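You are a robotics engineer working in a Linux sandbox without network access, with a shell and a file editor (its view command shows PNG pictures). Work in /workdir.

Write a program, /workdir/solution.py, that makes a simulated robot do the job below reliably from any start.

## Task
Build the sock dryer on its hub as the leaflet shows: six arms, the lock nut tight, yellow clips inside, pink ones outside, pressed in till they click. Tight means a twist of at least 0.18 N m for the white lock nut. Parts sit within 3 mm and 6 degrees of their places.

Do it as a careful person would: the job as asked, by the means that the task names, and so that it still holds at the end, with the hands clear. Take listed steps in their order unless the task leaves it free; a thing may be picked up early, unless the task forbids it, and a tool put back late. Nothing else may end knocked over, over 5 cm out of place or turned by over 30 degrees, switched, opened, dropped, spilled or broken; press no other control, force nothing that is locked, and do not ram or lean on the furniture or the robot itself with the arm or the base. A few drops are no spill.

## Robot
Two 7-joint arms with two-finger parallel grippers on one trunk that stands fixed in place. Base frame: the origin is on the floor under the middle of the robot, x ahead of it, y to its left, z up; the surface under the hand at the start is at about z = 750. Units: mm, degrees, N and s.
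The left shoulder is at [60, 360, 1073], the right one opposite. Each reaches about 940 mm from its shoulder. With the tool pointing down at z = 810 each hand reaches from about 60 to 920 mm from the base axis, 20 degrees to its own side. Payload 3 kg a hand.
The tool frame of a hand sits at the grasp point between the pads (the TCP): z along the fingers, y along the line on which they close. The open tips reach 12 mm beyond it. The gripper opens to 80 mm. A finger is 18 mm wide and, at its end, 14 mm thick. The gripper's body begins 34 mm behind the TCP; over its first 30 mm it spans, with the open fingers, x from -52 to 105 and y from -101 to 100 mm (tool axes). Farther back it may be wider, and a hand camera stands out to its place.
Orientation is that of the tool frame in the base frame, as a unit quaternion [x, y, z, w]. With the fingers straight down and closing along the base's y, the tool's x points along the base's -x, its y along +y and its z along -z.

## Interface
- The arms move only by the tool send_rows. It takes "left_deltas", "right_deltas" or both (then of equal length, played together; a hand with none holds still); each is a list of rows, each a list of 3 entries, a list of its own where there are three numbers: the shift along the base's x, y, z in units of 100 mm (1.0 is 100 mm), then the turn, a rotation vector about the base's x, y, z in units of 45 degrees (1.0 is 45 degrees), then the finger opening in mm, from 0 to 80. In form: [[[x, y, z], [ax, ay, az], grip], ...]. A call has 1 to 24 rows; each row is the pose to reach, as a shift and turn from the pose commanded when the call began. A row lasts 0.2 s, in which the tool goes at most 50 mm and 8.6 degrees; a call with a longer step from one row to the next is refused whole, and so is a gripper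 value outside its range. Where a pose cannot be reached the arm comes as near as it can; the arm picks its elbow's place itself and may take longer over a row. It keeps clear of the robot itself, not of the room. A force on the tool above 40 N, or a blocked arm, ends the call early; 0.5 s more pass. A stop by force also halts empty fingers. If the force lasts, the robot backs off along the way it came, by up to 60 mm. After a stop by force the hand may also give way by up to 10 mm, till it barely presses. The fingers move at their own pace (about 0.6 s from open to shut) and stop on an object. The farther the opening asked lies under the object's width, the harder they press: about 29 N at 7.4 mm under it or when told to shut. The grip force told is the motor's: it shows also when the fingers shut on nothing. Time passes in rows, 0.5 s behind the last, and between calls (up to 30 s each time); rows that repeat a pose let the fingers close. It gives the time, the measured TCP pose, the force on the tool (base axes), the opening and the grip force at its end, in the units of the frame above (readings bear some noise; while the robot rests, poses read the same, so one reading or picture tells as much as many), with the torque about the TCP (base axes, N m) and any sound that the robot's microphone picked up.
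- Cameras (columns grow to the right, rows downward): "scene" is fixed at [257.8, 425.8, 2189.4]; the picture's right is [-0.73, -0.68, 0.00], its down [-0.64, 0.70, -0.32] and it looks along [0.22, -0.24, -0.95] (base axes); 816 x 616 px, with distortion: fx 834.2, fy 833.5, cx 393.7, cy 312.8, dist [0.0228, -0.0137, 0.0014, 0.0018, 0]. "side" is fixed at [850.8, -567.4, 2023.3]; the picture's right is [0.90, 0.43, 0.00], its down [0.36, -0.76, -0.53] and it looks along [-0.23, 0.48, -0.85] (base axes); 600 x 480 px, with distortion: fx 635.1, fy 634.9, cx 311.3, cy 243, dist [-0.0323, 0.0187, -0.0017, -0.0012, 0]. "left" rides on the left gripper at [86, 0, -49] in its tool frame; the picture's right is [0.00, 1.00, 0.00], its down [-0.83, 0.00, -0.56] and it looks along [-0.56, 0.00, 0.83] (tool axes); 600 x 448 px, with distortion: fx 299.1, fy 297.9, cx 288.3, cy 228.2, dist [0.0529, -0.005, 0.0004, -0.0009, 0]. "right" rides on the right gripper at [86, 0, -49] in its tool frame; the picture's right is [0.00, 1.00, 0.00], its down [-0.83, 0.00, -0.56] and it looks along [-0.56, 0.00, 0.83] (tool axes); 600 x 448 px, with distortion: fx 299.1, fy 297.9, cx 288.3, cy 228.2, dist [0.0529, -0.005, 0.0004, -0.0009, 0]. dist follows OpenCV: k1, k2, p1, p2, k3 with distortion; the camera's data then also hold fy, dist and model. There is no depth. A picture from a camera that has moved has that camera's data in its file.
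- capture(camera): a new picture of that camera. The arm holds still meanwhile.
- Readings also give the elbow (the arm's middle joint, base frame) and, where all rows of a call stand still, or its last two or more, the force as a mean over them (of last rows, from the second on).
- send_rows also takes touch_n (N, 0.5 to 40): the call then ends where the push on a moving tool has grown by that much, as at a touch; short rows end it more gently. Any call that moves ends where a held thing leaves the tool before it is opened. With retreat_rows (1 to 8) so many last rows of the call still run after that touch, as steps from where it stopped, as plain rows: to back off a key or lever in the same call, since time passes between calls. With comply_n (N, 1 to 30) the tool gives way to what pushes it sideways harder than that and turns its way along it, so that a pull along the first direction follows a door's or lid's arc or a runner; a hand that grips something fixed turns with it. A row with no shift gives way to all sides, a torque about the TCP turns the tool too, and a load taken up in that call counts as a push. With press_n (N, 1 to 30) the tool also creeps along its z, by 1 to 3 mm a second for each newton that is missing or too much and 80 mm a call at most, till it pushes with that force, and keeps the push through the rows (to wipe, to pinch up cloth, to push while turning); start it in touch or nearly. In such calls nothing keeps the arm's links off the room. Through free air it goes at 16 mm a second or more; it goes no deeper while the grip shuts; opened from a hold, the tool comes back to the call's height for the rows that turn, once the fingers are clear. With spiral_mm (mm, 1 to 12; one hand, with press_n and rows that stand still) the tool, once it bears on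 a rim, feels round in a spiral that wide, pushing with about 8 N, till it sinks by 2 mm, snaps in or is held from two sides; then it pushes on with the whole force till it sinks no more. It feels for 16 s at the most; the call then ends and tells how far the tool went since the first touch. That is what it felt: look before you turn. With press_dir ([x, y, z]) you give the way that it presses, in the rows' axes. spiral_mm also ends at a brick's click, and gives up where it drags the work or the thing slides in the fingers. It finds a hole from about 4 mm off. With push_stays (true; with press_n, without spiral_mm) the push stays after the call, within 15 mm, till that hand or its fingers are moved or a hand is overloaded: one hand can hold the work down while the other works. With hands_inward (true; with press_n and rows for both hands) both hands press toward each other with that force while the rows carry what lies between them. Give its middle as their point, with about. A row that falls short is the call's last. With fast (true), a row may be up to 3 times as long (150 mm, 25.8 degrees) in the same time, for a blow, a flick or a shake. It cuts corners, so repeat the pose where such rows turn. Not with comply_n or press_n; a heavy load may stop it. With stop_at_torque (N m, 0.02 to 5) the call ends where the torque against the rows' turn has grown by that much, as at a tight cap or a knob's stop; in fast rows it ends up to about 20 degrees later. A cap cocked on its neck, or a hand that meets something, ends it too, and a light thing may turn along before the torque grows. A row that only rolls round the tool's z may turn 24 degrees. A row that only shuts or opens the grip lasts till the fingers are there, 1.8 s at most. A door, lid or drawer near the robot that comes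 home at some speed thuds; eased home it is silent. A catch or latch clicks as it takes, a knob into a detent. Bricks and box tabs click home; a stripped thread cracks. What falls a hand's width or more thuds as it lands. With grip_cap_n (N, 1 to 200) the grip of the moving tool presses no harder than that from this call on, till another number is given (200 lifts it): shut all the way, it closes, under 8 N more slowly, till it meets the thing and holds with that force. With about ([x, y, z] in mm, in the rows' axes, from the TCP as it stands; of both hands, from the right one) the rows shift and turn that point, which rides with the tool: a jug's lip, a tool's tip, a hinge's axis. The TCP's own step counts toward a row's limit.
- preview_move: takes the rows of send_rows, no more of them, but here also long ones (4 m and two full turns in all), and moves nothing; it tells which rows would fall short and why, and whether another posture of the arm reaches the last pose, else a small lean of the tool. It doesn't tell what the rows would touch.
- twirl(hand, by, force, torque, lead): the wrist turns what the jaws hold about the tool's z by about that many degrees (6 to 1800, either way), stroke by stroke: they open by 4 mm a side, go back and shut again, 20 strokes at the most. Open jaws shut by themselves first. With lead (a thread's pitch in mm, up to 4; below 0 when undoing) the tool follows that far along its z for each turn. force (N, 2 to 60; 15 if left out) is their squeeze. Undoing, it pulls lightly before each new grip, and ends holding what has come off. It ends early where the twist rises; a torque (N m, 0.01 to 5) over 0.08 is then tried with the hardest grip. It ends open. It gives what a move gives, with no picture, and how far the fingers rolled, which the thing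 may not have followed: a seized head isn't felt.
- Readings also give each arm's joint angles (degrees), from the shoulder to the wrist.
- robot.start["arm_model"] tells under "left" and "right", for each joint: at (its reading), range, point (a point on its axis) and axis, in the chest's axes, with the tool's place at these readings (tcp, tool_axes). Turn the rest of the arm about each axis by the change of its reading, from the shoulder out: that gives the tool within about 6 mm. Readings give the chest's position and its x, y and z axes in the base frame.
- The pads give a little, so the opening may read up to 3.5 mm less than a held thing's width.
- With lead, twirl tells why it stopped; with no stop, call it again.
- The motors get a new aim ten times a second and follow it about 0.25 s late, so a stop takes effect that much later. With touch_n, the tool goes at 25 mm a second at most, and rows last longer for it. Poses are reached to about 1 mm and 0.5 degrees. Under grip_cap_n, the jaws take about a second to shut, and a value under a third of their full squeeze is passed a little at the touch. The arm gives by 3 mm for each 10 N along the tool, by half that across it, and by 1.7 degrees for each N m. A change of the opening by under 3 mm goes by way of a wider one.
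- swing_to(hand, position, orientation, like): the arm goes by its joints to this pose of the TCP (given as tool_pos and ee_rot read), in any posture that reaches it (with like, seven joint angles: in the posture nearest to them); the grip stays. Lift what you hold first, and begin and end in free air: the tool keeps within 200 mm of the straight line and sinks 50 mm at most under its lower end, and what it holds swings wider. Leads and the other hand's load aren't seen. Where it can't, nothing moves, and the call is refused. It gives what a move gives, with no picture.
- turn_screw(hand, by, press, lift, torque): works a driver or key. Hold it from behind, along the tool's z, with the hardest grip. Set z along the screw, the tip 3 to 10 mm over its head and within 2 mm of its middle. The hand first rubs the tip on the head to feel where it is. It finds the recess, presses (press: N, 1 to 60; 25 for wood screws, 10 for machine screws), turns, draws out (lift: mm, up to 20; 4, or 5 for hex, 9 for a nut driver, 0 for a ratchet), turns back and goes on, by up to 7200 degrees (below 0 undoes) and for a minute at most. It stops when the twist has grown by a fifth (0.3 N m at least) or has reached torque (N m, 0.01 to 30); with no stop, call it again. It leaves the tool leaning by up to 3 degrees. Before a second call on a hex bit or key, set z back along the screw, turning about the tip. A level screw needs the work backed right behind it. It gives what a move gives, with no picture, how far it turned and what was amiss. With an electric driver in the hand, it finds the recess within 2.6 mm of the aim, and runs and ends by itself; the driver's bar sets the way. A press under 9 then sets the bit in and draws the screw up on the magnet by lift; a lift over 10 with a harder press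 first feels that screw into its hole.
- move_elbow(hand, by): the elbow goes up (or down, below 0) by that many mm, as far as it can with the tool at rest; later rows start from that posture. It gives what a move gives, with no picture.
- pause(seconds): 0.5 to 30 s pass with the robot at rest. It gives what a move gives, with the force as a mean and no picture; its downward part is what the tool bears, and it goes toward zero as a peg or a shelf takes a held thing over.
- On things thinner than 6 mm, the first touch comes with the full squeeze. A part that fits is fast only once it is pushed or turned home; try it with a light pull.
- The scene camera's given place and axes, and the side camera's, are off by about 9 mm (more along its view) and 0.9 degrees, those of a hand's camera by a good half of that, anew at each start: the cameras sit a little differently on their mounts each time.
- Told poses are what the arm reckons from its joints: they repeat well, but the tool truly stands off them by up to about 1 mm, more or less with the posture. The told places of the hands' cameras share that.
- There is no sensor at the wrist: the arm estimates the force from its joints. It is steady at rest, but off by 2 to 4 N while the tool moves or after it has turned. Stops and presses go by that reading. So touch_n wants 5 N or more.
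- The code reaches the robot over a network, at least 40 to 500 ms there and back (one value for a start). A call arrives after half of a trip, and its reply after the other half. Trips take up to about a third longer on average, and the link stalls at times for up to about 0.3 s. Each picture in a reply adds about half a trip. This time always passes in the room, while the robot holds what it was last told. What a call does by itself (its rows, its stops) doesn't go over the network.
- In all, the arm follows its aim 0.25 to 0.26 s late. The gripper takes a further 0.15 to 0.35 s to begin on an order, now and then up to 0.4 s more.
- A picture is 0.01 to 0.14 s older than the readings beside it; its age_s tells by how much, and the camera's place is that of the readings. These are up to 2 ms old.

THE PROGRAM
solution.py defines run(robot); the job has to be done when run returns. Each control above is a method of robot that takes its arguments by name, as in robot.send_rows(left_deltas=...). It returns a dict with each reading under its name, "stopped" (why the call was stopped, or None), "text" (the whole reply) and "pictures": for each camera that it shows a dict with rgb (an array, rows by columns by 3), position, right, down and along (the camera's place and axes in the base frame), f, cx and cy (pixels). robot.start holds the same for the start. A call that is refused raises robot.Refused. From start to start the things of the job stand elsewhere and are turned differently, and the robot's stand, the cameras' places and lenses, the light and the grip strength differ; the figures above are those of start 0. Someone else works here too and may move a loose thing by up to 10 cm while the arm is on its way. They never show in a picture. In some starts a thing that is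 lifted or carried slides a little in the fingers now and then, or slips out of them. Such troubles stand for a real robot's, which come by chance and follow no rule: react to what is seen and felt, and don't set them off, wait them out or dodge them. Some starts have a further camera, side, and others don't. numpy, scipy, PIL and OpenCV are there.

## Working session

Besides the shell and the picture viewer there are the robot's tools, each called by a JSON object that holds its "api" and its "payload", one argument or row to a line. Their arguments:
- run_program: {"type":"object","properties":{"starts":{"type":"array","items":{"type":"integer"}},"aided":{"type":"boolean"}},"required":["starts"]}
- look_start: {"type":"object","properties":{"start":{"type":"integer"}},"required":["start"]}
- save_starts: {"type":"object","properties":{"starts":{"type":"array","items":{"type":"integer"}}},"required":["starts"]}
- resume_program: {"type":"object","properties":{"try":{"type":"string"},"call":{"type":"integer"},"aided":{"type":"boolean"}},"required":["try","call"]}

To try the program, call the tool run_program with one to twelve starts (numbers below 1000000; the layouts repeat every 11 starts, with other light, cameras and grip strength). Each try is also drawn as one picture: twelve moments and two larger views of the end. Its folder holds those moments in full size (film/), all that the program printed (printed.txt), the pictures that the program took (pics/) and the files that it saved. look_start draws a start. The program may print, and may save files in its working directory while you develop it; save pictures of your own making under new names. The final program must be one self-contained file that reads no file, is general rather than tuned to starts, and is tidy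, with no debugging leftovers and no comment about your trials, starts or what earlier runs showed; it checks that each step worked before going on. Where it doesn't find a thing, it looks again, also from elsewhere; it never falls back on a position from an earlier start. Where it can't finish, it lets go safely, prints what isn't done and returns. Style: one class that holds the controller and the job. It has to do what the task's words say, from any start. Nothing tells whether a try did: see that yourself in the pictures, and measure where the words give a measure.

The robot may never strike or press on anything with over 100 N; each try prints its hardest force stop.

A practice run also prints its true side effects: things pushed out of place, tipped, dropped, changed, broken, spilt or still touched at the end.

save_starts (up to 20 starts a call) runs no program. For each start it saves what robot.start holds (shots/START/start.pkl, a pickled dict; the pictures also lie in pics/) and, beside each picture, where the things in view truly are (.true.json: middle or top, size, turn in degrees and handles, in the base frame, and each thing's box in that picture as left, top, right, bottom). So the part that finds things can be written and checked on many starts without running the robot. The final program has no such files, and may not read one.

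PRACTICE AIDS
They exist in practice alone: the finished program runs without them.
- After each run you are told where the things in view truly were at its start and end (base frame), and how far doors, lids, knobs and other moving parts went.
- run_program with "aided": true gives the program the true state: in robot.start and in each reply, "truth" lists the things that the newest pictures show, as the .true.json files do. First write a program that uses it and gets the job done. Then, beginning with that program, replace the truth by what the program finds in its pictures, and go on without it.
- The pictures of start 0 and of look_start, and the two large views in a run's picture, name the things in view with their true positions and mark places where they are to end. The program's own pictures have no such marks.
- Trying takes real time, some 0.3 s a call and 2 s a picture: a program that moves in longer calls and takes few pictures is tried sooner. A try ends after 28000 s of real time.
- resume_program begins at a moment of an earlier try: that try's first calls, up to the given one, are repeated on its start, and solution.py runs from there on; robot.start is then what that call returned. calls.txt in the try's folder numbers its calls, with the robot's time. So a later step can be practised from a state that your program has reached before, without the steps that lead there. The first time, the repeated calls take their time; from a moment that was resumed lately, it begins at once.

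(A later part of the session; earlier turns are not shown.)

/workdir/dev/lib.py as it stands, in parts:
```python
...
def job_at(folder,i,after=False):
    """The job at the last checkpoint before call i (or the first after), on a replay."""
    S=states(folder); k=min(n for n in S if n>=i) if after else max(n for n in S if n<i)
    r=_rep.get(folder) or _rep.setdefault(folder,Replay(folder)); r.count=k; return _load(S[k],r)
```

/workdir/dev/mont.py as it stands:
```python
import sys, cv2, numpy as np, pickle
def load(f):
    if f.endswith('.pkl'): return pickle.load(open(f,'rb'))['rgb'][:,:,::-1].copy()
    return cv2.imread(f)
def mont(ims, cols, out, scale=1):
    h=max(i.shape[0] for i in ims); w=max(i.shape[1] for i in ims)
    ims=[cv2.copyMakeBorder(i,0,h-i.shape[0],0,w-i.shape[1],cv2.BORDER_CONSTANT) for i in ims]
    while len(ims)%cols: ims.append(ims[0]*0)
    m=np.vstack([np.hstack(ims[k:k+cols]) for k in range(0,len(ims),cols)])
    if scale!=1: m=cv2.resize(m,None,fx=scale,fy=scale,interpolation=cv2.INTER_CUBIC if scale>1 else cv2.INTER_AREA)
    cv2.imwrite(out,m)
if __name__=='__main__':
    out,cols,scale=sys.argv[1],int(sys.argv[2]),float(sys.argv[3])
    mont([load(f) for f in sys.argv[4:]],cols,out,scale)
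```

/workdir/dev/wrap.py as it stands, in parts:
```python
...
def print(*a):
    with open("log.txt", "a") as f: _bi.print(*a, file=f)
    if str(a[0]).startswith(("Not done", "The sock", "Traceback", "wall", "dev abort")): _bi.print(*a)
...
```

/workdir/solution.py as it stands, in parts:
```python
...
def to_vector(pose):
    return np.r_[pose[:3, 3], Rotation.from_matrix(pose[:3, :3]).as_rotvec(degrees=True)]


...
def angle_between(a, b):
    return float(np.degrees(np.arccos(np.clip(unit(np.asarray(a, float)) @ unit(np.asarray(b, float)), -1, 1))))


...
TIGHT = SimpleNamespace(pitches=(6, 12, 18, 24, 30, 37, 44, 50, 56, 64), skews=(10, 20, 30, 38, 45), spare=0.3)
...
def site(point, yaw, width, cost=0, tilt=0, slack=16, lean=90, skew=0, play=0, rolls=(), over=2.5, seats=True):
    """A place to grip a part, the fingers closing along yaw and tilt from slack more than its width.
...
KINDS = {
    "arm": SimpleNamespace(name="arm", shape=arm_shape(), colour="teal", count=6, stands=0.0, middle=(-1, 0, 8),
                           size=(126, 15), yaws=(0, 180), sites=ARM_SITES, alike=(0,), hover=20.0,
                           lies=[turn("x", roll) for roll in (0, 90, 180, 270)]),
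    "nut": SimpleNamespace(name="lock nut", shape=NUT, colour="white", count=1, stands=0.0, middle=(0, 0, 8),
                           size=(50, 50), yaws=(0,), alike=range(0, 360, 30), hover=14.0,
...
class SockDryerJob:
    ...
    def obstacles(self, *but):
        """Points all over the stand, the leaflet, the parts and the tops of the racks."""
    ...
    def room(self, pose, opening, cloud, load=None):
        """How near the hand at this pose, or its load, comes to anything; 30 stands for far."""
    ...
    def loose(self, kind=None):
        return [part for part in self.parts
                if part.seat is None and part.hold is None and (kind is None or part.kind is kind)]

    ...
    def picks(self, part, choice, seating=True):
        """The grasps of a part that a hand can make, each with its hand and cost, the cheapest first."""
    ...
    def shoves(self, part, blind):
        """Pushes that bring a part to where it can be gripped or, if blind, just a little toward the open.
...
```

```bash
cd /workdir && cat > dev/under.py <<'E'
exec(open('/workdir/dev/lib.py').read())
job=job_at('runs/047_start112',122); job.log=lambda *a:None
part=job.loose(KINDS['arm'])[0]; t=time.time()
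for p in job.picks(part,TIGHT,False)[:4]: print(round(p.cost),p.hand.name,p.grasp.site.point,p.grasp.twist,round(angle_between(p.grasp.pose[:3,2],(0,0,-1))),job.room(p.grasp.pose,p.grasp.opening,job.obstacles()))
opts=[o for o in job.shoves(part,False) if np.isfinite(o[0])]
print(len(opts),time.time()-t)
for o in sorted(opts,key=lambda o:o[0])[:2]: print(round(o[0]),o[1].name,to_vector(o[2]),to_vector(o[4]))
E
python3 dev/under.py; cmp solution.py dev/old/final_v10.py && echo final-in-place
```

```text
26 11.588517665863037
61 left [ 796.31   80.59  770.89   84.99 -138.72   34.58] [848.41 118.22 750.     0.     0.   -65.67]
65 left [ 783.57   86.42  770.89   84.99 -138.72   34.58] [842.72 112.12 750.     0.     0.   -63.94]
final-in-place
```

{"api": "run_program", "payload": {
  "starts": [140,141,142,143,144,145,146,147,148,149,150,151]
}}

```text
start 140: the program ran to its end; ended at 1066 s after 357 calls; force stops 0; side effects: none; picture: runs/054_start140/film.png
truly, at the start (base frame, mm): teal dryer arm middle [518.0, 188.0, 758.0], turned -95.0 degrees; teal dryer arm middle [594.0, 60.0, 758.0], turned -99.0 degrees; teal dryer arm middle [537.0, -84.0, 758.0], turned -99.0 degrees; teal dryer arm middle [697.0, 117.0, 758.0], turned -52.0 degrees; teal dryer arm middle [689.0, 286.0, 758.0], turned 21.0 degrees; teal dryer arm middle [812.0, 208.0, 758.0], turned 96.0 degrees; yellow swivel clip middle [557.0, -357.0, 788.0], turned 20.0 degrees; yellow swivel clip middle [582.0, -394.0, 788.0], turned 31.0 degrees; yellow swivel clip middle [608.0, -431.0, 788.0], turned 42.0 degrees; yellow swivel clip middle [595.0, -331.0, 788.0], turned 23.0 degrees; yellow swivel clip middle [620.0, -368.0, 788.0], turned 34.0 degrees; yellow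 swivel clip middle [646.0, -405.0, 788.0], turned 45.0 degrees; pink swivel clip middle [762.0, -309.0, 788.0], turned 0.0 degrees; pink swivel clip middle [774.0, -352.0, 788.0], turned 11.0 degrees; pink swivel clip middle [785.0, -396.0, 788.0], turned 22.0 degrees; pink swivel clip middle [807.0, -297.0, 788.0], turned 3.0 degrees
truly, at the end (base frame, mm): teal dryer arm middle [721.0, -184.0, 836.0], turned -89.0 degrees; teal dryer arm middle [793.0, -142.0, 836.0], turned -29.0 degrees; teal dryer arm middle [793.0, -58.0, 836.0], turned 30.0 degrees; teal dryer arm middle [648.0, -143.0, 836.0], turned -149.0 degrees; teal dryer arm middle [648.0, -58.0, 836.0], turned 150.0 degrees; teal dryer arm middle [720.0, -16.0, 836.0], turned 90.0 degrees; yellow swivel clip middle [794.0, -58.0, 867.0], turned 30.0 degrees; yellow swivel clip middle [721.0, -184.0, 867.0], turned 90.0 degrees; yellow swivel clip middle [647.0, -58.0, 867.0], turned 150.0 degrees; yellow swivel clip middle [794.0, -142.0, 867.0], turned -30.0 degrees; yellow swivel clip middle [647.0, -143.0, 867.0], turned 30.0 degrees; yellow swivel clip middle [720.0, -15.0, 867.0], turned 90.0 degrees; pink swivel clip middle [602.0, -31.0, 867.0], turned -30.0 degrees; pink swivel clip middle [839.0, -167.0, 867.0], turned 150.0 degrees; pink swivel clip middle [722.0, -236.0, 867.0], turned 91.0 degrees; pink swivel clip middle [720.0, 37.0, 867.0], turned 90.0 degrees
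Planning anew: the pink clip sits in the fingers otherwise than planned.
Planning anew: the pink clip sits in the fingers otherwise than planned.
The sock dryer is built.

start 141: the program ran to its end; ended at 780 s after 307 calls; force stops 0; side effects: none; picture: runs/054_start141/film.png
truly, at the start (base frame, mm): teal dryer arm middle [588.0, 174.0, 758.0], turned -105.0 degrees; teal dryer arm middle [439.0, -106.0, 758.0], turned -106.0 degrees; teal dryer arm middle [478.0, 201.0, 758.0], turned -126.0 degrees; teal dryer arm middle [819.0, 361.0, 758.0], turned -121.0 degrees; teal dryer arm middle [764.0, 155.0, 758.0], turned -86.0 degrees; teal dryer arm middle [567.0, 345.0, 758.0], turned 158.0 degrees; yellow swivel clip middle [474.0, -228.0, 788.0], turned -10.0 degrees; yellow swivel clip middle [478.0, -273.0, 788.0], turned 1.0 degrees; yellow swivel clip middle [482.0, -317.0, 788.0], turned 12.0 degrees; yellow swivel clip middle [520.0, -224.0, 788.0], turned -7.0 degrees; yellow swivel clip middle [524.0, -268.0, 788.0], turned 4.0 degrees; yellow swivel clip middle [528.0, -313.0, 788.0], turned 15.0 degrees; pink swivel clip middle [674.0, -300.0, 788.0], turned 5.0 degrees; pink swivel clip middle [689.0, -343.0, 788.0], turned 16.0 degrees; pink swivel clip middle [705.0, -385.0, 788.0], turned 27.0 degrees; pink swivel clip middle [717.0, -285.0, 788.0], turned 8.0 degrees
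truly, at the end (base frame, mm): teal dryer arm middle [693.0, -92.0, 836.0], turned -30.0 degrees; teal dryer arm middle [693.0, -8.0, 836.0], turned 29.0 degrees; teal dryer arm middle [546.0, -8.0, 836.0], turned 151.0 degrees; teal dryer arm middle [546.0, -92.0, 836.0], turned -150.0 degrees; teal dryer arm middle [620.0, -134.0, 836.0], turned -90.0 degrees; teal dryer arm middle [620.0, 35.0, 836.0], turned 90.0 degrees; yellow swivel clip middle [693.0, -92.0, 867.0], turned -30.0 degrees; yellow swivel clip middle [693.0, -7.0, 867.0], turned 29.0 degrees; yellow swivel clip middle [620.0, 36.0, 867.0], turned 90.0 degrees; yellow swivel clip middle [546.0, -8.0, 867.0], turned -30.0 degrees; yellow swivel clip middle [546.0, -92.0, 867.0], turned 30.0 degrees; yellow swivel clip middle [620.0, -135.0, 867.0], turned 90.0 degrees; pink swivel clip middle [501.0, -118.0, 867.0], turned 30.0 degrees; pink swivel clip middle [739.0, 18.0, 867.0], turned -150.0 degrees; pink swivel clip middle [620.0, -187.0, 867.0], turned 89.0 degrees; pink swivel clip middle [500.0, 18.0, 867.0], turned -29.0 degrees
The sock dryer is built.

start 142: the program ran to its end; ended at 896 s after 328 calls; force stops 1, the hardest at 40 N; side effects: none; picture: runs/054_start142/film.png
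truly, at the start (base frame, mm): teal dryer arm middle [618.0, 187.0, 758.0], turned -177.0 degrees; teal dryer arm middle [907.0, 218.0, 758.0], turned 12.0 degrees; teal dryer arm middle [558.0, 292.0, 758.0], turned -54.0 degrees; teal dryer arm middle [776.0, 160.0, 758.0], turned -176.0 degrees; teal dryer arm middle [703.0, 245.0, 758.0], turned -3.0 degrees; teal dryer arm middle [774.0, 337.0, 758.0], turned 60.0 degrees; yellow swivel clip middle [536.0, -197.0, 788.0], turned -20.0 degrees; yellow swivel clip middle [532.0, -242.0, 788.0], turned -9.0 degrees; yellow swivel clip middle [528.0, -287.0, 788.0], turned 2.0 degrees; yellow swivel clip middle [582.0, -202.0, 788.0], turned -17.0 degrees; yellow swivel clip middle [578.0, -246.0, 788.0], turned -6.0 degrees; yellow swivel clip middle [574.0, -291.0, 788.0], turned 5.0 degrees; pink swivel clip middle [793.0, -293.0, 788.0], turned -28.0 degrees; pink swivel clip middle [782.0, -337.0, 788.0], turned -17.0 degrees; pink swivel clip middle [772.0, -380.0, 788.0], turned -6.0 degrees; pink swivel clip middle [838.0, -304.0, 788.0], turned -25.0 degrees
truly, at the end (base frame, mm): teal dryer arm middle [743.0, -92.0, 836.0], turned -30.0 degrees; teal dryer arm middle [671.0, 35.0, 836.0], turned 90.0 degrees; teal dryer arm middle [669.0, -134.0, 836.0], turned -90.0 degrees; teal dryer arm middle [598.0, -7.0, 836.0], turned 150.0 degrees; teal dryer arm middle [597.0, -91.0, 836.0], turned -150.0 degrees; teal dryer arm middle [743.0, -8.0, 836.0], turned 30.0 degrees; yellow swivel clip middle [597.0, -7.0, 867.0], turned -30.0 degrees; yellow swivel clip middle [744.0, -93.0, 867.0], turned -31.0 degrees; yellow swivel clip middle [671.0, 35.0, 867.0], turned 90.0 degrees; yellow swivel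 clip middle [597.0, -92.0, 867.0], turned 29.0 degrees; yellow swivel clip middle [669.0, -134.0, 867.0], turned 89.0 degrees; yellow swivel clip middle [744.0, -8.0, 867.0], turned 30.0 degrees; pink swivel clip middle [789.0, -119.0, 867.0], turned -29.0 degrees; pink swivel clip middle [671.0, 87.0, 867.0], turned 90.0 degrees; pink swivel clip middle [669.0, -186.0, 867.0], turned 90.0 degrees; pink swivel clip middle [789.0, 18.0, 867.0], turned 30.0 degrees
Planning anew: the fingers met something on their way in.
The sock dryer is built.

start 143: the program ran to its end; ended at 941 s after 348 calls; force stops 0; side effects: none; picture: runs/054_start143/film.png
truly, at the start (base frame, mm): teal dryer arm middle [839.0, 180.0, 758.0], turned -88.0 degrees; teal dryer arm middle [680.0, 341.0, 758.0], turned -8.0 degrees; teal dryer arm middle [598.0, 502.0, 758.0], turned -49.0 degrees; teal dryer arm middle [816.0, 316.0, 758.0], turned -136.0 degrees; teal dryer arm middle [499.0, 416.0, 758.0], turned -69.0 degrees; teal dryer arm middle [829.0, 517.0, 758.0], turned 6.0 degrees; yellow swivel clip middle [546.0, -173.0, 788.0], turned -22.0 degrees; yellow swivel clip middle [540.0, -218.0, 788.0], turned -11.0 degrees; yellow swivel clip middle [535.0, -262.0, 788.0], turned 0.0 degrees; yellow swivel clip middle [591.0, -179.0, 788.0], turned -19.0 degrees; yellow swivel clip middle [586.0, -223.0, 788.0], turned -8.0 degrees; yellow swivel clip middle [580.0, -268.0, 788.0], turned 3.0 degrees; pink swivel clip middle [733.0, -62.0, 788.0], turned -21.0 degrees; pink swivel clip middle [729.0, -107.0, 788.0], turned -10.0 degrees; pink swivel clip middle [724.0, -151.0, 788.0], turned 1.0 degrees; pink swivel clip middle [779.0, -67.0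, 788.0], turned -18.0 degrees
truly, at the end (base frame, mm): teal dryer arm middle [671.0, 183.0, 836.0], turned 90.0 degrees; teal dryer arm middle [744.0, 58.0, 836.0], turned -29.0 degrees; teal dryer arm middle [597.0, 58.0, 836.0], turned -150.0 degrees; teal dryer arm middle [598.0, 142.0, 836.0], turned 150.0 degrees; teal dryer arm middle [670.0, 16.0, 836.0], turned -90.0 degrees; teal dryer arm middle [743.0, 142.0, 836.0], turned 31.0 degrees; yellow swivel clip middle [744.0, 142.0, 867.0], turned 30.0 degrees; yellow swivel clip middle [597.0, 142.0, 867.0], turned -30.0 degrees; yellow swivel clip middle [597.0, 57.0, 867.0], turned 30.0 degrees; yellow swivel clip middle [671.0, 184.0, 867.0], turned 90.0 degrees; yellow swivel clip middle [744.0, 58.0, 867.0], turned 151.0 degrees; yellow swivel clip middle [670.0, 15.0, 867.0], turned 90.0 degrees; pink swivel clip middle [552.0, 168.0, 867.0], turned -31.0 degrees; pink swivel clip middle [670.0, 236.0, 867.0], turned -90.0 degrees; pink swivel clip middle [789.0, 168.0, 867.0], turned 31.0 degrees; pink swivel clip middle [552.0, 31.0, 867.0], turned 29.0 degrees
Planning anew: the arm is not where it was seen.
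Planning anew: the pink clip is not where it was seen.
The sock dryer is built.

start 144: the program ran to its end; ended at 776 s after 299 calls; force stops 0; side effects: none; picture: runs/054_start144/film.png
truly, at the start (base frame, mm): teal dryer arm middle [369.0, 258.0, 758.0], turned -160.0 degrees; teal dryer arm middle [422.0, 348.0, 758.0], turned 20.0 degrees; teal dryer arm middle [411.0, 448.0, 758.0], turned 150.0 degrees; teal dryer arm middle [515.0, 320.0, 758.0], turned 92.0 degrees; teal dryer arm middle [655.0, 272.0, 758.0], turned 9.0 degrees; teal dryer arm middle [643.0, 393.0, 758.0], turned 43.0 degrees; yellow swivel clip middle [373.0, -143.0, 788.0], turned 2.0 degrees; yellow swivel clip middle [387.0, -186.0, 788.0], turned 13.0 degrees; yellow swivel clip middle [400.0, -229.0, 788.0], turned 24.0 degrees; yellow swivel clip middle [417.0, -129.0, 788.0], turned 5.0 degrees; yellow swivel clip middle [431.0, -172.0, 788.0], turned 16.0 degrees; yellow swivel clip middle [444.0, -215.0, 788.0], turned 27.0 degrees; pink swivel clip middle [549.0, -216.0, 788.0], turned -3.0 degrees; pink swivel clip middle [558.0, -260.0, 788.0], turned 8.0 degrees; pink swivel clip middle [567.0, -304.0, 788.0], turned 19.0 degrees; pink swivel clip middle [594.0, -207.0, 788.0], turned 0.0 degrees
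truly, at the end (base frame, mm): teal dryer arm middle [447.0, 7.0, 836.0], turned -150.0 degrees; teal dryer arm middle [592.0, 93.0, 836.0], turned 31.0 degrees; teal dryer arm middle [447.0, 92.0, 836.0], turned 150.0 degrees; teal dryer arm middle [519.0, 135.0, 836.0], turned 90.0 degrees; teal dryer arm middle [593.0, 8.0, 836.0], turned -30.0 degrees; teal dryer arm middle [520.0, -34.0, 836.0], turned -90.0 degrees; yellow swivel clip middle [446.0, 92.0, 867.0], turned -30.0 degrees; yellow swivel clip middle [447.0, 7.0, 867.0], turned 30.0 degrees; yellow swivel clip middle [520.0, -35.0, 867.0], turned 91.0 degrees; yellow swivel clip middle [594.0, 8.0, 867.0], turned -30.0 degrees; yellow swivel clip middle [593.0, 93.0, 867.0], turned 31.0 degrees; yellow swivel clip middle [519.0, 135.0, 867.0], turned 91.0 degrees; pink swivel clip middle [402.0, -19.0, 867.0], turned 31.0 degrees; pink swivel clip middle [401.0, 118.0, 867.0], turned 151.0 degrees; pink swivel clip middle [639.0, -18.0, 867.0], turned 151.0 degrees; pink swivel clip middle [638.0, 119.0, 867.0], turned 30.0 degrees
Planning anew: the arm is not where it was seen.
The sock dryer is built.

start 145: the program ran to its end; ended at 851 s after 331 calls; force stops 0; side effects: none; picture: runs/054_start145/film.png
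truly, at the start (base frame, mm): teal dryer arm middle [553.0, 189.0, 758.0], turned 20.0 degrees; teal dryer arm middle [709.0, 163.0, 758.0], turned -169.0 degrees; teal dryer arm middle [606.0, 328.0, 758.0], turned 25.0 degrees; teal dryer arm middle [838.0, 85.0, 758.0], turned -25.0 degrees; teal dryer arm middle [870.0, 232.0, 758.0], turned -56.0 degrees; teal dryer arm middle [778.0, 358.0, 758.0], turned 88.0 degrees; yellow swivel clip middle [523.0, -290.0, 788.0], turned -1.0 degrees; yellow swivel clip middle [534.0, -334.0, 788.0], turned 10.0 degrees; yellow swivel clip middle [544.0, -378.0, 788.0], turned 21.0 degrees; yellow swivel clip middle [567.0, -279.0, 788.0], turned 2.0 degrees; yellow swivel clip middle [578.0, -323.0, 788.0], turned 13.0 degrees; yellow swivel clip middle [589.0, -367.0, 788.0], turned 24.0 degrees; pink swivel clip middle [678.0, -270.0, 788.0], turned -24.0 degrees; pink swivel clip middle [672.0, -314.0, 788.0], turned -13.0 degrees; pink swivel clip middle [665.0, -359.0, 788.0], turned -2.0 degrees; pink swivel clip middle [724.0, -276.0, 788.0], turned -21.0 degrees
truly, at the end (base frame, mm): teal dryer arm middle [744.0, -8.0, 836.0], turned 30.0 degrees; teal dryer arm middle [598.0, -92.0, 836.0], turned -149.0 degrees; teal dryer arm middle [670.0, -133.0, 836.0], turned -90.0 degrees; teal dryer arm middle [597.0, -8.0, 836.0], turned 150.0 degrees; teal dryer arm middle [744.0, -91.0, 836.0], turned -29.0 degrees; teal dryer arm middle [671.0, 35.0, 836.0], turned 90.0 degrees; yellow swivel clip middle [597.0, -7.0, 867.0], turned -31.0 degrees; yellow swivel clip middle [598.0, -92.0, 867.0], turned 30.0 degrees; yellow swivel clip middle [671.0, 36.0, 867.0], turned 89.0 degrees; yellow swivel clip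 middle [745.0, -91.0, 867.0], turned -30.0 degrees; yellow swivel clip middle [744.0, -7.0, 867.0], turned 29.0 degrees; yellow swivel clip middle [670.0, -134.0, 867.0], turned 89.0 degrees; pink swivel clip middle [551.0, 19.0, 867.0], turned -31.0 degrees; pink swivel clip middle [553.0, -119.0, 867.0], turned 29.0 degrees; pink swivel clip middle [790.0, -117.0, 867.0], turned 150.0 degrees; pink swivel clip middle [789.0, 19.0, 867.0], turned 28.0 degrees
The sock dryer is built.

start 146: the program ran to its end; ended at 1820 s after 807 calls; force stops 1, the hardest at 40 N; side effects: none; picture: runs/054_start146/film.png
truly, at the start (base frame, mm): teal dryer arm middle [706.0, 92.0, 758.0], turned -147.0 degrees; teal dryer arm middle [556.0, 161.0, 758.0], turned -176.0 degrees; teal dryer arm middle [552.0, 248.0, 758.0], turned -167.0 degrees; teal dryer arm middle [767.0, 188.0, 758.0], turned -168.0 degrees; teal dryer arm middle [602.0, 328.0, 758.0], turned -175.0 degrees; teal dryer arm middle [785.0, 308.0, 758.0], turned -34.0 degrees; yellow swivel clip middle [507.0, -249.0, 788.0], turned -14.0 degrees; yellow swivel clip middle [508.0, -294.0, 788.0], turned -3.0 degrees; yellow swivel clip middle [509.0, -339.0, 788.0], turned 8.0 degrees; yellow swivel clip middle [553.0, -248.0, 788.0], turned -11.0 degrees; yellow swivel clip middle [554.0, -293.0, 788.0], turned 0.0 degrees; yellow swivel clip middle [555.0, -338.0, 788.0], turned 11.0 degrees; pink swivel clip middle [654.0, -381.0, 788.0], turned -2.0 degrees; pink swivel clip middle [664.0, -425.0, 788.0], turned 9.0 degrees; pink swivel clip middle [674.0, -469.0, 788.0], turned 20.0 degrees; pink swivel clip middle [699.0, -371.0, 788.0], turned 1.0 degrees
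truly, at the end (base frame, mm): teal dryer arm middle [742.0, -143.0, 836.0], turned -31.0 degrees; teal dryer arm middle [597.0, -58.0, 836.0], turned 151.0 degrees; teal dryer arm middle [670.0, -15.0, 836.0], turned 90.0 degrees; teal dryer arm middle [597.0, -141.0, 836.0], turned -150.0 degrees; teal dryer arm middle [743.0, -58.0, 836.0], turned 30.0 degrees; teal dryer arm middle [663.0, -222.0, 839.0], turned -63.0 degrees; yellow swivel clip middle [596.0, -58.0, 867.0], turned -28.0 degrees; yellow swivel clip middle [743.0, -143.0, 867.0], turned 149.0 degrees; yellow swivel clip middle [551.0, 247.0, 781.0], turned -47.0 degrees; yellow swivel clip middle [744.0, -58.0, 867.0], turned 30.0 degrees; yellow swivel clip middle [670.0, -15.0, 867.0], turned 90.0 degrees; yellow swivel clip middle [596.0, -142.0, 867.0], turned 29.0 degrees; pink swivel clip middle [654.0, -381.0, 788.0], turned -2.0 degrees; pink swivel clip middle [664.0, -425.0, 788.0], turned 9.0 degrees; pink swivel clip middle [674.0, -469.0, 788.0], turned 20.0 degrees; pink swivel clip middle [699.0, -371.0, 788.0], turned 1.0 degrees
Planning anew: the arm is not where it was seen.
Planning anew: the arm sits in the fingers otherwise than planned.
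Planning anew: the arm sits in the fingers otherwise than planned.
Planning anew: the arm sits in the fingers otherwise than planned.
Planning anew: the fingers met something on their way in.
Planning anew: the yellow clip did not go into its place.
Planning anew: the yellow clip did not go into its place.
Planning anew: the yellow clip did not go into its place.
Planning anew: the yellow clip did not go into its place.
Planning anew: the yellow clip did not go into its place.
Planning anew: the yellow clip did not go into its place.
Planning anew: the yellow clip did not go into its place.
Planning anew: the yellow clip sits in the fingers otherwise than planned.
Planning anew: the yellow clip did not go into its place.
Planning anew: the yellow clip did not go into its place.
Planning anew: the yellow clip did not go into its place.
Planning anew: the yellow clip did not go into its place.
Planning anew: the yellow clip did not go into its place.
Planning anew: the yellow clip did not go into its place.
Planning anew: the yellow clip did not go into its place.
Planning anew: the yellow clip did not go into its place.
Planning anew: the yellow clip did not go into its place.
Planning anew: the yellow clip did not go into its place.
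Not done: 1 x yellow clip not mounted; 6 x pink clip not mounted.

start 147: the program ran to its end; ended at 828 s after 327 calls; force stops 0; side effects: none; picture: runs/054_start147/film.png
truly, at the start (base frame, mm): teal dryer arm middle [521.0, 190.0, 758.0], turned 88.0 degrees; teal dryer arm middle [698.0, 386.0, 758.0], turned -163.0 degrees; teal dryer arm middle [540.0, 327.0, 758.0], turned -43.0 degrees; teal dryer arm middle [717.0, 236.0, 758.0], turned 37.0 degrees; teal dryer arm middle [540.0, 437.0, 758.0], turned 13.0 degrees; teal dryer arm middle [833.0, 381.0, 758.0], turned 106.0 degrees; yellow swivel clip middle [542.0, -185.0, 788.0], turned 0.0 degrees; yellow swivel clip middle [554.0, -228.0, 788.0], turned 11.0 degrees; yellow swivel clip middle [565.0, -272.0, 788.0], turned 22.0 degrees; yellow swivel clip middle [587.0, -173.0, 788.0], turned 3.0 degrees; yellow swivel clip middle [598.0, -216.0, 788.0], turned 14.0 degrees; yellow swivel clip middle [610.0, -260.0, 788.0], turned 25.0 degrees; pink swivel clip middle [670.0, -155.0, 788.0], turned -11.0 degrees; pink swivel clip middle [673.0, -200.0, 788.0], turned 0.0 degrees; pink swivel clip middle [676.0, -244.0, 788.0], turned 11.0 degrees; pink swivel clip middle [716.0, -151.0, 788.0], turned -8.0 degrees
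truly, at the end (base frame, mm): teal dryer arm middle [597.0, 8.0, 836.0], turned -149.0 degrees; teal dryer arm middle [597.0, 92.0, 836.0], turned 150.0 degrees; teal dryer arm middle [671.0, -34.0, 836.0], turned -89.0 degrees; teal dryer arm middle [670.0, 134.0, 836.0], turned 90.0 degrees; teal dryer arm middle [743.0, 8.0, 836.0], turned -30.0 degrees; teal dryer arm middle [743.0, 93.0, 836.0], turned 31.0 degrees; yellow swivel clip middle [744.0, 8.0, 867.0], turned -30.0 degrees; yellow swivel clip middle [597.0, 7.0, 867.0], turned 30.0 degrees; yellow swivel clip middle [597.0, 93.0, 867.0], turned 150.0 degrees; yellow swivel clip middle [743.0, 93.0, 867.0], turned 31.0 degrees; yellow swivel clip middle [670.0, 135.0, 867.0], turned 90.0 degrees; yellow swivel clip middle [671.0, -35.0, 867.0], turned 91.0 degrees; pink swivel clip middle [670.0, 187.0, 867.0], turned -90.0 degrees; pink swivel clip middle [788.0, 120.0, 867.0], turned 30.0 degrees; pink swivel clip middle [672.0, -87.0, 867.0], turned 91.0 degrees; pink swivel clip middle [789.0, -18.0, 867.0], turned -29.0 degrees
Planning anew: the arm slipped out of the left hand.
The sock dryer is built.

start 148: the program ran to its end; ended at 775 s after 320 calls; force stops 0; side effects: none; picture: runs/054_start148/film.png
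truly, at the start (base frame, mm): teal dryer arm middle [552.0, 143.0, 758.0], turned -78.0 degrees; teal dryer arm middle [586.0, 303.0, 758.0], turned -8.0 degrees; teal dryer arm middle [547.0, 253.0, 758.0], turned 5.0 degrees; teal dryer arm middle [472.0, 150.0, 758.0], turned -107.0 degrees; teal dryer arm middle [747.0, 119.0, 758.0], turned 150.0 degrees; teal dryer arm middle [779.0, 239.0, 758.0], turned 94.0 degrees; yellow swivel clip middle [469.0, -286.0, 788.0], turned -5.0 degrees; yellow swivel clip middle [477.0, -330.0, 788.0], turned 6.0 degrees; yellow swivel clip middle [485.0, -375.0, 788.0], turned 17.0 degrees; yellow swivel clip middle [515.0, -278.0, 788.0], turned -2.0 degrees; yellow swivel clip middle [522.0, -323.0, 788.0], turned 9.0 degrees; yellow swivel clip middle [530.0, -367.0, 788.0], turned 20.0 degrees; pink swivel clip middle [608.0, -315.0, 788.0], turned 8.0 degrees; pink swivel clip middle [625.0, -356.0, 788.0], turned 19.0 degrees; pink swivel clip middle [642.0, -398.0, 788.0], turned 30.0 degrees; pink swivel clip middle [650.0, -297.0, 788.0], turned 11.0 degrees
truly, at the end (base frame, mm): teal dryer arm middle [621.0, -185.0, 836.0], turned -89.0 degrees; teal dryer arm middle [694.0, -142.0, 836.0], turned -29.0 degrees; teal dryer arm middle [693.0, -58.0, 836.0], turned 30.0 degrees; teal dryer arm middle [548.0, -143.0, 836.0], turned -150.0 degrees; teal dryer arm middle [547.0, -59.0, 836.0], turned 150.0 degrees; teal dryer arm middle [620.0, -17.0, 836.0], turned 91.0 degrees; yellow swivel clip middle [694.0, -142.0, 867.0], turned -29.0 degrees; yellow swivel clip middle [547.0, -143.0, 867.0], turned 30.0 degrees; yellow swivel clip middle [620.0, -16.0, 867.0], turned 91.0 degrees; yellow swivel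 clip middle [546.0, -58.0, 867.0], turned -30.0 degrees; yellow swivel clip middle [694.0, -58.0, 867.0], turned 30.0 degrees; yellow swivel clip middle [621.0, -185.0, 867.0], turned 91.0 degrees; pink swivel clip middle [739.0, -32.0, 867.0], turned 30.0 degrees; pink swivel clip middle [502.0, -169.0, 867.0], turned 30.0 degrees; pink swivel clip middle [740.0, -167.0, 867.0], turned 151.0 degrees; pink swivel clip middle [501.0, -33.0, 867.0], turned -30.0 degrees
The sock dryer is built.

start 149: the program ran to its end; ended at 780 s after 305 calls; force stops 0; side effects: none; picture: runs/054_start149/film.png
truly, at the start (base frame, mm): teal dryer arm middle [583.0, 310.0, 758.0], turned -20.0 degrees; teal dryer arm middle [425.0, 388.0, 758.0], turned 175.0 degrees; teal dryer arm middle [722.0, 124.0, 758.0], turned 36.0 degrees; teal dryer arm middle [483.0, 153.0, 758.0], turned -67.0 degrees; teal dryer arm middle [728.0, 239.0, 758.0], turned 25.0 degrees; teal dryer arm middle [392.0, 152.0, 758.0], turned 111.0 degrees; yellow swivel clip middle [416.0, -311.0, 788.0], turned -26.0 degrees; yellow swivel clip middle [408.0, -355.0, 788.0], turned -15.0 degrees; yellow swivel clip middle [399.0, -399.0, 788.0], turned -4.0 degrees; yellow swivel clip middle [461.0, -320.0, 788.0], turned -23.0 degrees; yellow swivel clip middle [453.0, -364.0, 788.0], turned -12.0 degrees; yellow swivel clip middle [444.0, -408.0, 788.0], turned -1.0 degrees; pink swivel clip middle [638.0, -314.0, 788.0], turned 0.0 degrees; pink swivel clip middle [650.0, -357.0, 788.0], turned 11.0 degrees; pink swivel clip middle [662.0, -401.0, 788.0], turned 22.0 degrees; pink swivel clip middle [683.0, -302.0, 788.0], turned 3.0 degrees
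truly, at the end (base frame, mm): teal dryer arm middle [569.0, -134.0, 836.0], turned -90.0 degrees; teal dryer arm middle [497.0, -7.0, 836.0], turned 150.0 degrees; teal dryer arm middle [643.0, -8.0, 836.0], turned 30.0 degrees; teal dryer arm middle [497.0, -92.0, 836.0], turned -150.0 degrees; teal dryer arm middle [643.0, -93.0, 836.0], turned -31.0 degrees; teal dryer arm middle [571.0, 34.0, 836.0], turned 90.0 degrees; yellow swivel clip middle [497.0, -7.0, 867.0], turned -31.0 degrees; yellow swivel clip middle [644.0, -8.0, 867.0], turned 30.0 degrees; yellow swivel clip middle [571.0, 35.0, 867.0], turned 90.0 degrees; yellow swivel clip middle [643.0, -93.0, 867.0], turned -31.0 degrees; yellow swivel clip middle [496.0, -92.0, 867.0], turned 30.0 degrees; yellow swivel clip middle [569.0, -135.0, 867.0], turned 89.0 degrees; pink swivel clip middle [452.0, 19.0, 867.0], turned -30.0 degrees; pink swivel clip middle [689.0, 18.0, 867.0], turned 30.0 degrees; pink swivel clip middle [569.0, -187.0, 867.0], turned 90.0 degrees; pink swivel clip middle [451.0, -118.0, 867.0], turned 29.0 degrees
The sock dryer is built.

start 150: the program ran to its end; ended at 783 s after 302 calls; force stops 0; side effects: none; picture: runs/054_start150/film.png
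truly, at the start (base frame, mm): teal dryer arm middle [226.0, 202.0, 758.0], turned 129.0 degrees; teal dryer arm middle [371.0, 269.0, 758.0], turned -73.0 degrees; teal dryer arm middle [326.0, 410.0, 758.0], turned 45.0 degrees; teal dryer arm middle [576.0, 295.0, 758.0], turned 9.0 degrees; teal dryer arm middle [580.0, 147.0, 758.0], turned -85.0 degrees; teal dryer arm middle [569.0, 375.0, 758.0], turned 7.0 degrees; yellow swivel clip middle [291.0, -217.0, 788.0], turned -5.0 degrees; yellow swivel clip middle [299.0, -262.0, 788.0], turned 6.0 degrees; yellow swivel clip middle [306.0, -306.0, 788.0], turned 17.0 degrees; yellow swivel clip middle [337.0, -210.0, 788.0], turned -2.0 degrees; yellow swivel clip middle [344.0, -254.0, 788.0], turned 9.0 degrees; yellow swivel clip middle [352.0, -299.0, 788.0], turned 20.0 degrees; pink swivel clip middle [461.0, -166.0, 788.0], turned -22.0 degrees; pink swivel clip middle [456.0, -211.0, 788.0], turned -11.0 degrees; pink swivel clip middle [450.0, -255.0, 788.0], turned 0.0 degrees; pink swivel clip middle [507.0, -171.0, 788.0], turned -19.0 degrees
truly, at the end (base frame, mm): teal dryer arm middle [420.0, 135.0, 836.0], turned 90.0 degrees; teal dryer arm middle [419.0, -34.0, 836.0], turned -90.0 degrees; teal dryer arm middle [347.0, 9.0, 836.0], turned -150.0 degrees; teal dryer arm middle [493.0, 92.0, 836.0], turned 30.0 degrees; teal dryer arm middle [347.0, 93.0, 836.0], turned 149.0 degrees; teal dryer arm middle [493.0, 7.0, 836.0], turned -31.0 degrees; yellow swivel clip middle [493.0, 7.0, 867.0], turned -31.0 degrees; yellow swivel clip middle [347.0, 93.0, 867.0], turned -30.0 degrees; yellow swivel clip middle [419.0, -34.0, 867.0], turned 89.0 degrees; yellow swivel clip middle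 [346.0, 8.0, 867.0], turned 29.0 degrees; yellow swivel clip middle [494.0, 92.0, 867.0], turned 30.0 degrees; yellow swivel clip middle [420.0, 135.0, 867.0], turned 90.0 degrees; pink swivel clip middle [538.0, -20.0, 867.0], turned -31.0 degrees; pink swivel clip middle [539.0, 118.0, 867.0], turned 30.0 degrees; pink swivel clip middle [302.0, 120.0, 867.0], turned 149.0 degrees; pink swivel clip middle [420.0, 187.0, 867.0], turned -91.0 degrees
The sock dryer is built.

start 151: the program ran to its end; ended at 829 s after 315 calls; force stops 0; side effects: none; picture: runs/054_start151/film.png
truly, at the start (base frame, mm): teal dryer arm middle [517.0, 188.0, 758.0], turned -95.0 degrees; teal dryer arm middle [594.0, 60.0, 758.0], turned -99.0 degrees; teal dryer arm middle [537.0, -84.0, 758.0], turned -99.0 degrees; teal dryer arm middle [697.0, 117.0, 758.0], turned -52.0 degrees; teal dryer arm middle [688.0, 286.0, 758.0], turned 22.0 degrees; teal dryer arm middle [812.0, 208.0, 758.0], turned 96.0 degrees; yellow swivel clip middle [557.0, -357.0, 788.0], turned 20.0 degrees; yellow swivel clip middle [582.0, -394.0, 788.0], turned 31.0 degrees; yellow swivel clip middle [608.0, -431.0, 788.0], turned 42.0 degrees; yellow swivel clip middle [595.0, -331.0, 788.0], turned 23.0 degrees; yellow swivel clip middle [620.0, -368.0, 788.0], turned 34.0 degrees; yellow swivel clip middle [646.0, -405.0, 788.0], turned 45.0 degrees; pink swivel clip middle [762.0, -308.0, 788.0], turned 0.0 degrees; pink swivel clip middle [774.0, -352.0, 788.0], turned 11.0 degrees; pink swivel clip middle [785.0, -395.0, 788.0], turned 22.0 degrees; pink swivel clip middle [807.0, -297.0, 788.0], turned 3.0 degrees
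truly, at the end (base frame, mm): teal dryer arm middle [720.0, -184.0, 836.0], turned -90.0 degrees; teal dryer arm middle [793.0, -141.0, 836.0], turned -30.0 degrees; teal dryer arm middle [792.0, -57.0, 836.0], turned 30.0 degrees; teal dryer arm middle [647.0, -142.0, 836.0], turned -149.0 degrees; teal dryer arm middle [647.0, -58.0, 836.0], turned 151.0 degrees; teal dryer arm middle [719.0, -16.0, 836.0], turned 91.0 degrees; yellow swivel clip middle [794.0, -142.0, 867.0], turned -30.0 degrees; yellow swivel clip middle [646.0, -58.0, 867.0], turned -29.0 degrees; yellow swivel clip middle [793.0, -57.0, 867.0], turned 30.0 degrees; yellow swivel clip middle [647.0, -143.0, 867.0], turned 30.0 degrees; yellow swivel clip middle [720.0, -185.0, 867.0], turned 90.0 degrees; yellow swivel clip middle [719.0, -15.0, 867.0], turned 91.0 degrees; pink swivel clip middle [601.0, -32.0, 867.0], turned -29.0 degrees; pink swivel clip middle [718.0, 37.0, 867.0], turned 90.0 degrees; pink swivel clip middle [839.0, -168.0, 867.0], turned 150.0 degrees; pink swivel clip middle [602.0, -169.0, 867.0], turned 31.0 degrees
The sock dryer is built.
```

```bash
cd /workdir; cmp solution.py dev/old/final_v10.py && echo same; ls runs/054_start146 runs/054_start146/film; ls runs/054_start146/pics | grep png | wc -l; cat runs/054_start146/printed.txt | head -80
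```

```text
same
runs/054_start146:
calls.txt
film
film.png
pics
printed.txt
solution.py

runs/054_start146/film:
00_0s.png
01_37s.png
02_90s.png
03_144s.png
04_221s.png
05_351s.png
06_617s.png
07_947s.png
08_1113s.png
09_1301s.png
10_1601s.png
11_1820s.png
228
Planning anew: the arm is not where it was seen.
Planning anew: the arm sits in the fingers otherwise than planned.
Planning anew: the arm sits in the fingers otherwise than planned.
Planning anew: the arm sits in the fingers otherwise than planned.
Planning anew: the fingers met something on their way in.
Planning anew: the yellow clip did not go into its place.
Planning anew: the yellow clip did not go into its place.
Planning anew: the yellow clip did not go into its place.
Planning anew: the yellow clip did not go into its place.
Planning anew: the yellow clip did not go into its place.
Planning anew: the yellow clip did not go into its place.
Planning anew: the yellow clip did not go into its place.
Planning anew: the yellow clip sits in the fingers otherwise than planned.
Planning anew: the yellow clip did not go into its place.
Planning anew: the yellow clip did not go into its place.
Planning anew: the yellow clip did not go into its place.
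Planning anew: the yellow clip did not go into its place.
Planning anew: the yellow clip did not go into its place.
Planning anew: the yellow clip did not go into its place.
Planning anew: the yellow clip did not go into its place.
Planning anew: the yellow clip did not go into its place.
Planning anew: the yellow clip did not go into its place.
Planning anew: the yellow clip did not go into its place.
Not done: 1 x yellow clip not mounted; 6 x pink clip not mounted.
```

```bash
cd /workdir; wc -l src/*.py; cat runs/054_start146/calls.txt | awk '{print substr($0,1,150)}' | head -330
```

```text
   141 src/a_geom.py
   154 src/b_models.py
   394 src/c_vision.py
   218 src/d_kin.py
  1228 src/e_job.py
  2135 total
1 2.9 s send_rows
2 5.5 s send_rows
3 5.8 s capture
4 13.0 s send_rows
5 14.0 s send_rows
6 14.3 s capture
7 19.0 s send_rows
8 19.3 s capture
9 23.9 s send_rows
10 24.2 s capture
11 29.0 s send_rows
12 29.3 s capture
13 32.5 s send_rows
14 32.8 s capture
15 36.8 s send_rows
16 37.1 s capture
17 41.6 s send_rows
18 47.3 s send_rows
19 49.1 s send_rows
20 49.4 s capture
21 53.4 s send_rows
22 53.8 s capture
23 58.2 s send_rows
24 58.5 s capture
25 63.1 s send_rows
26 63.4 s capture
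27 66.7 s send_rows
28 67.0 s capture
29 71.7 s send_rows
30 72.0 s capture
31 78.9 s send_rows
32 79.2 s capture
33 82.1 s send_rows
34 82.5 s capture
35 85.2 s send_rows
36 85.5 s capture
37 90.4 s send_rows
38 90.7 s capture
39 96.7 s send_rows
40 100.8 s send_rows
41 101.1 s capture
42 109.1 s send_rows
43 109.5 s capture
44 113.2 s send_rows
45 115.0 s send_rows
46 118.0 s send_rows
47 118.4 s capture
48 120.7 s send_rows
49 121.0 s capture
50 124.4 s send_rows
51 126.0 s send_rows
52 127.6 s send_rows
53 128.1 s capture
54 133.4 s send_rows
55 133.7 s capture
56 137.6 s send_rows
57 139.4 s send_rows
58 143.9 s send_rows
59 144.2 s capture
60 148.1 s send_rows
61 148.4 s capture
62 150.4 s send_rows
63 150.7 s capture
64 153.7 s send_rows
65 162.7 s send_rows
66 164.4 s send_rows
67 165.8 s send_rows
68 166.1 s capture
69 167.9 s send_rows
70 168.2 s capture
71 171.8 s send_rows
72 175.9 s send_rows
73 177.6 s send_rows
74 179.0 s send_rows
75 179.3 s capture
76 184.9 s send_rows
77 185.2 s capture
78 188.1 s send_rows
79 188.4 s capture
80 190.5 s send_rows
81 190.8 s capture
82 194.1 s send_rows
83 208.4 s send_rows
84 210.3 s send_rows
85 211.7 s send_rows
86 212.1 s capture
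87 216.9 s send_rows
88 217.3 s capture
89 221.1 s send_rows
90 222.8 s send_rows
91 224.4 s send_rows
92 229.9 s send_rows
93 230.2 s capture
94 233.1 s send_rows
95 233.4 s capture
96 237.2 s send_rows
97 239.1 s send_rows
98 240.5 s send_rows
99 240.8 s capture
100 245.3 s send_rows
101 245.6 s capture
102 249.9 s send_rows
103 251.7 s send_rows
104 257.3 s send_rows
105 259.5 s send_rows
106 259.8 s capture
107 261.9 s send_rows
108 262.2 s capture
109 265.9 s send_rows
110 267.5 s send_rows
111 268.9 s send_rows
112 269.2 s capture
113 275.5 s send_rows
114 276.9 s send_rows
115 277.2 s capture
116 281.1 s send_rows
117 282.9 s send_rows
118 286.9 s send_rows
119 287.2 s capture
120 289.4 s send_rows
121 289.7 s capture
122 293.4 s send_rows
123 295.0 s send_rows
124 296.4 s send_rows
125 296.7 s capture
126 300.5 s send_rows
127 300.9 s capture
128 304.6 s send_rows
129 306.4 s send_rows
130 312.1 s send_rows
131 312.4 s capture
132 314.4 s send_rows
133 314.8 s capture
134 318.5 s send_rows
135 320.1 s send_rows
136 321.5 s send_rows
137 321.8 s capture
138 325.4 s send_rows
139 325.7 s capture
140 332.2 s send_rows
141 333.4 s send_rows
142 335.1 s move_elbow
143 339.7 s send_rows
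144 340.1 s capture
145 344.3 s send_rows
146 346.1 s send_rows
147 349.2 s send_rows
148 349.4 s capture
149 351.2 s send_rows
150 351.5 s capture
151 355.1 s send_rows
152 399.4 s twirl
153 399.8 s capture
154 401.1 s send_rows
155 455.6 s twirl
156 455.9 s capture
157 457.3 s send_rows
158 511.6 s twirl
159 511.9 s capture
160 513.3 s send_rows
161 554.5 s twirl
162 554.8 s capture
163 556.8 s send_rows
164 558.9 s send_rows
165 559.2 s capture
166 563.6 s send_rows
167 567.1 s send_rows
168 568.5 s send_rows
169 570.1 s send_rows
170 572.4 s send_rows
171 572.7 s capture
172 576.3 s send_rows
173 580.3 s send_rows
174 581.7 s send_rows
175 583.3 s send_rows
176 585.8 s send_rows
177 586.1 s capture
178 589.9 s send_rows
179 593.6 s send_rows
180 595.1 s send_rows
181 596.7 s send_rows
182 599.2 s send_rows
183 599.5 s capture
184 603.9 s send_rows
185 607.3 s send_rows
186 608.7 s send_rows
187 610.3 s send_rows
188 612.8 s send_rows
189 613.1 s capture
190 617.1 s send_rows
191 621.0 s send_rows
192 622.4 s send_rows
193 624.0 s send_rows
194 626.5 s send_rows
195 626.8 s capture
196 630.4 s send_rows
197 634.0 s send_rows
198 635.4 s send_rows
199 637.1 s send_rows
200 639.6 s send_rows
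201 639.9 s capture
202 643.5 s send_rows
203 647.1 s send_rows
204 648.5 s send_rows
205 650.2 s send_rows
206 652.7 s send_rows
207 653.0 s capture
208 657.1 s send_rows
209 660.7 s send_rows
210 662.2 s send_rows
211 663.8 s send_rows
212 666.2 s send_rows
213 666.6 s capture
214 670.4 s send_rows
215 674.0 s send_rows
216 675.2 s send_rows
217 676.9 s send_rows
218 679.4 s send_rows
219 679.7 s capture
220 683.3 s send_rows
221 686.8 s send_rows
222 688.2 s send_rows
223 689.8 s send_rows
224 692.3 s send_rows
225 692.6 s capture
226 696.3 s send_rows
227 700.2 s send_rows
228 701.6 s send_rows
229 703.2 s send_rows
230 705.5 s send_rows
231 705.9 s capture
232 710.0 s send_rows
233 713.7 s send_rows
234 715.1 s send_rows
235 716.7 s send_rows
236 719.2 s send_rows
237 719.5 s capture
238 722.9 s send_rows
239 726.6 s send_rows
240 728.5 s send_rows
241 730.1 s send_rows
242 732.6 s send_rows
243 733.0 s capture
244 736.8 s send_rows
245 740.7 s send_rows
246 742.1 s send_rows
247 743.7 s send_rows
248 746.2 s send_rows
249 746.5 s capture
250 750.0 s send_rows
251 753.6 s send_rows
252 755.1 s send_rows
253 756.7 s send_rows
254 759.1 s send_rows
255 759.5 s capture
256 763.0 s send_rows
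257 766.5 s send_rows
258 767.9 s send_rows
259 769.5 s send_rows
260 772.0 s send_rows
261 772.4 s capture
262 776.2 s send_rows
263 779.9 s send_rows
264 781.3 s send_rows
265 782.9 s send_rows
266 785.2 s send_rows
267 785.6 s capture
268 789.4 s send_rows
269 793.7 s send_rows
270 795.0 s send_rows
271 796.6 s send_rows
272 798.8 s send_rows
273 799.2 s capture
274 803.0 s send_rows
275 806.6 s send_rows
276 807.8 s send_rows
277 809.4 s send_rows
278 811.7 s send_rows
279 812.0 s capture
280 815.8 s send_rows
281 819.3 s send_rows
282 820.5 s send_rows
283 822.1 s send_rows
284 824.4 s send_rows
285 824.7 s capture
286 828.6 s send_rows
287 832.3 s send_rows
288 833.7 s send_rows
289 835.3 s send_rows
290 837.6 s send_rows
291 837.9 s capture
292 842.5 s send_rows
293 846.3 s send_rows
294 848.9 s send_rows
295 850.5 s send_rows
296 852.8 s send_rows
297 853.2 s capture
298 857.1 s send_rows
299 860.8 s send_rows
300 862.2 s send_rows
301 863.8 s send_rows
302 866.1 s send_rows
303 866.5 s capture
304 870.3 s send_rows
305 874.0 s send_rows
306 875.5 s send_rows
307 877.1 s send_rows
308 879.4 s send_rows
309 879.7 s capture
310 886.9 s send_rows
311 887.2 s capture
312 891.4 s send_rows
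313 893.0 s send_rows
314 896.6 s send_rows
315 897.0 s capture
316 898.7 s send_rows
317 899.0 s capture
318 902.4 s send_rows
319 904.5 s send_rows
320 906.1 s send_rows
321 906.4 s capture
322 912.1 s send_rows
323 912.4 s capture
324 916.2 s send_rows
325 918.1 s send_rows
326 919.7 s send_rows
327 925.5 s send_rows
328 925.9 s capture
329 929.5 s send_rows
330 931.1 s send_rows
```

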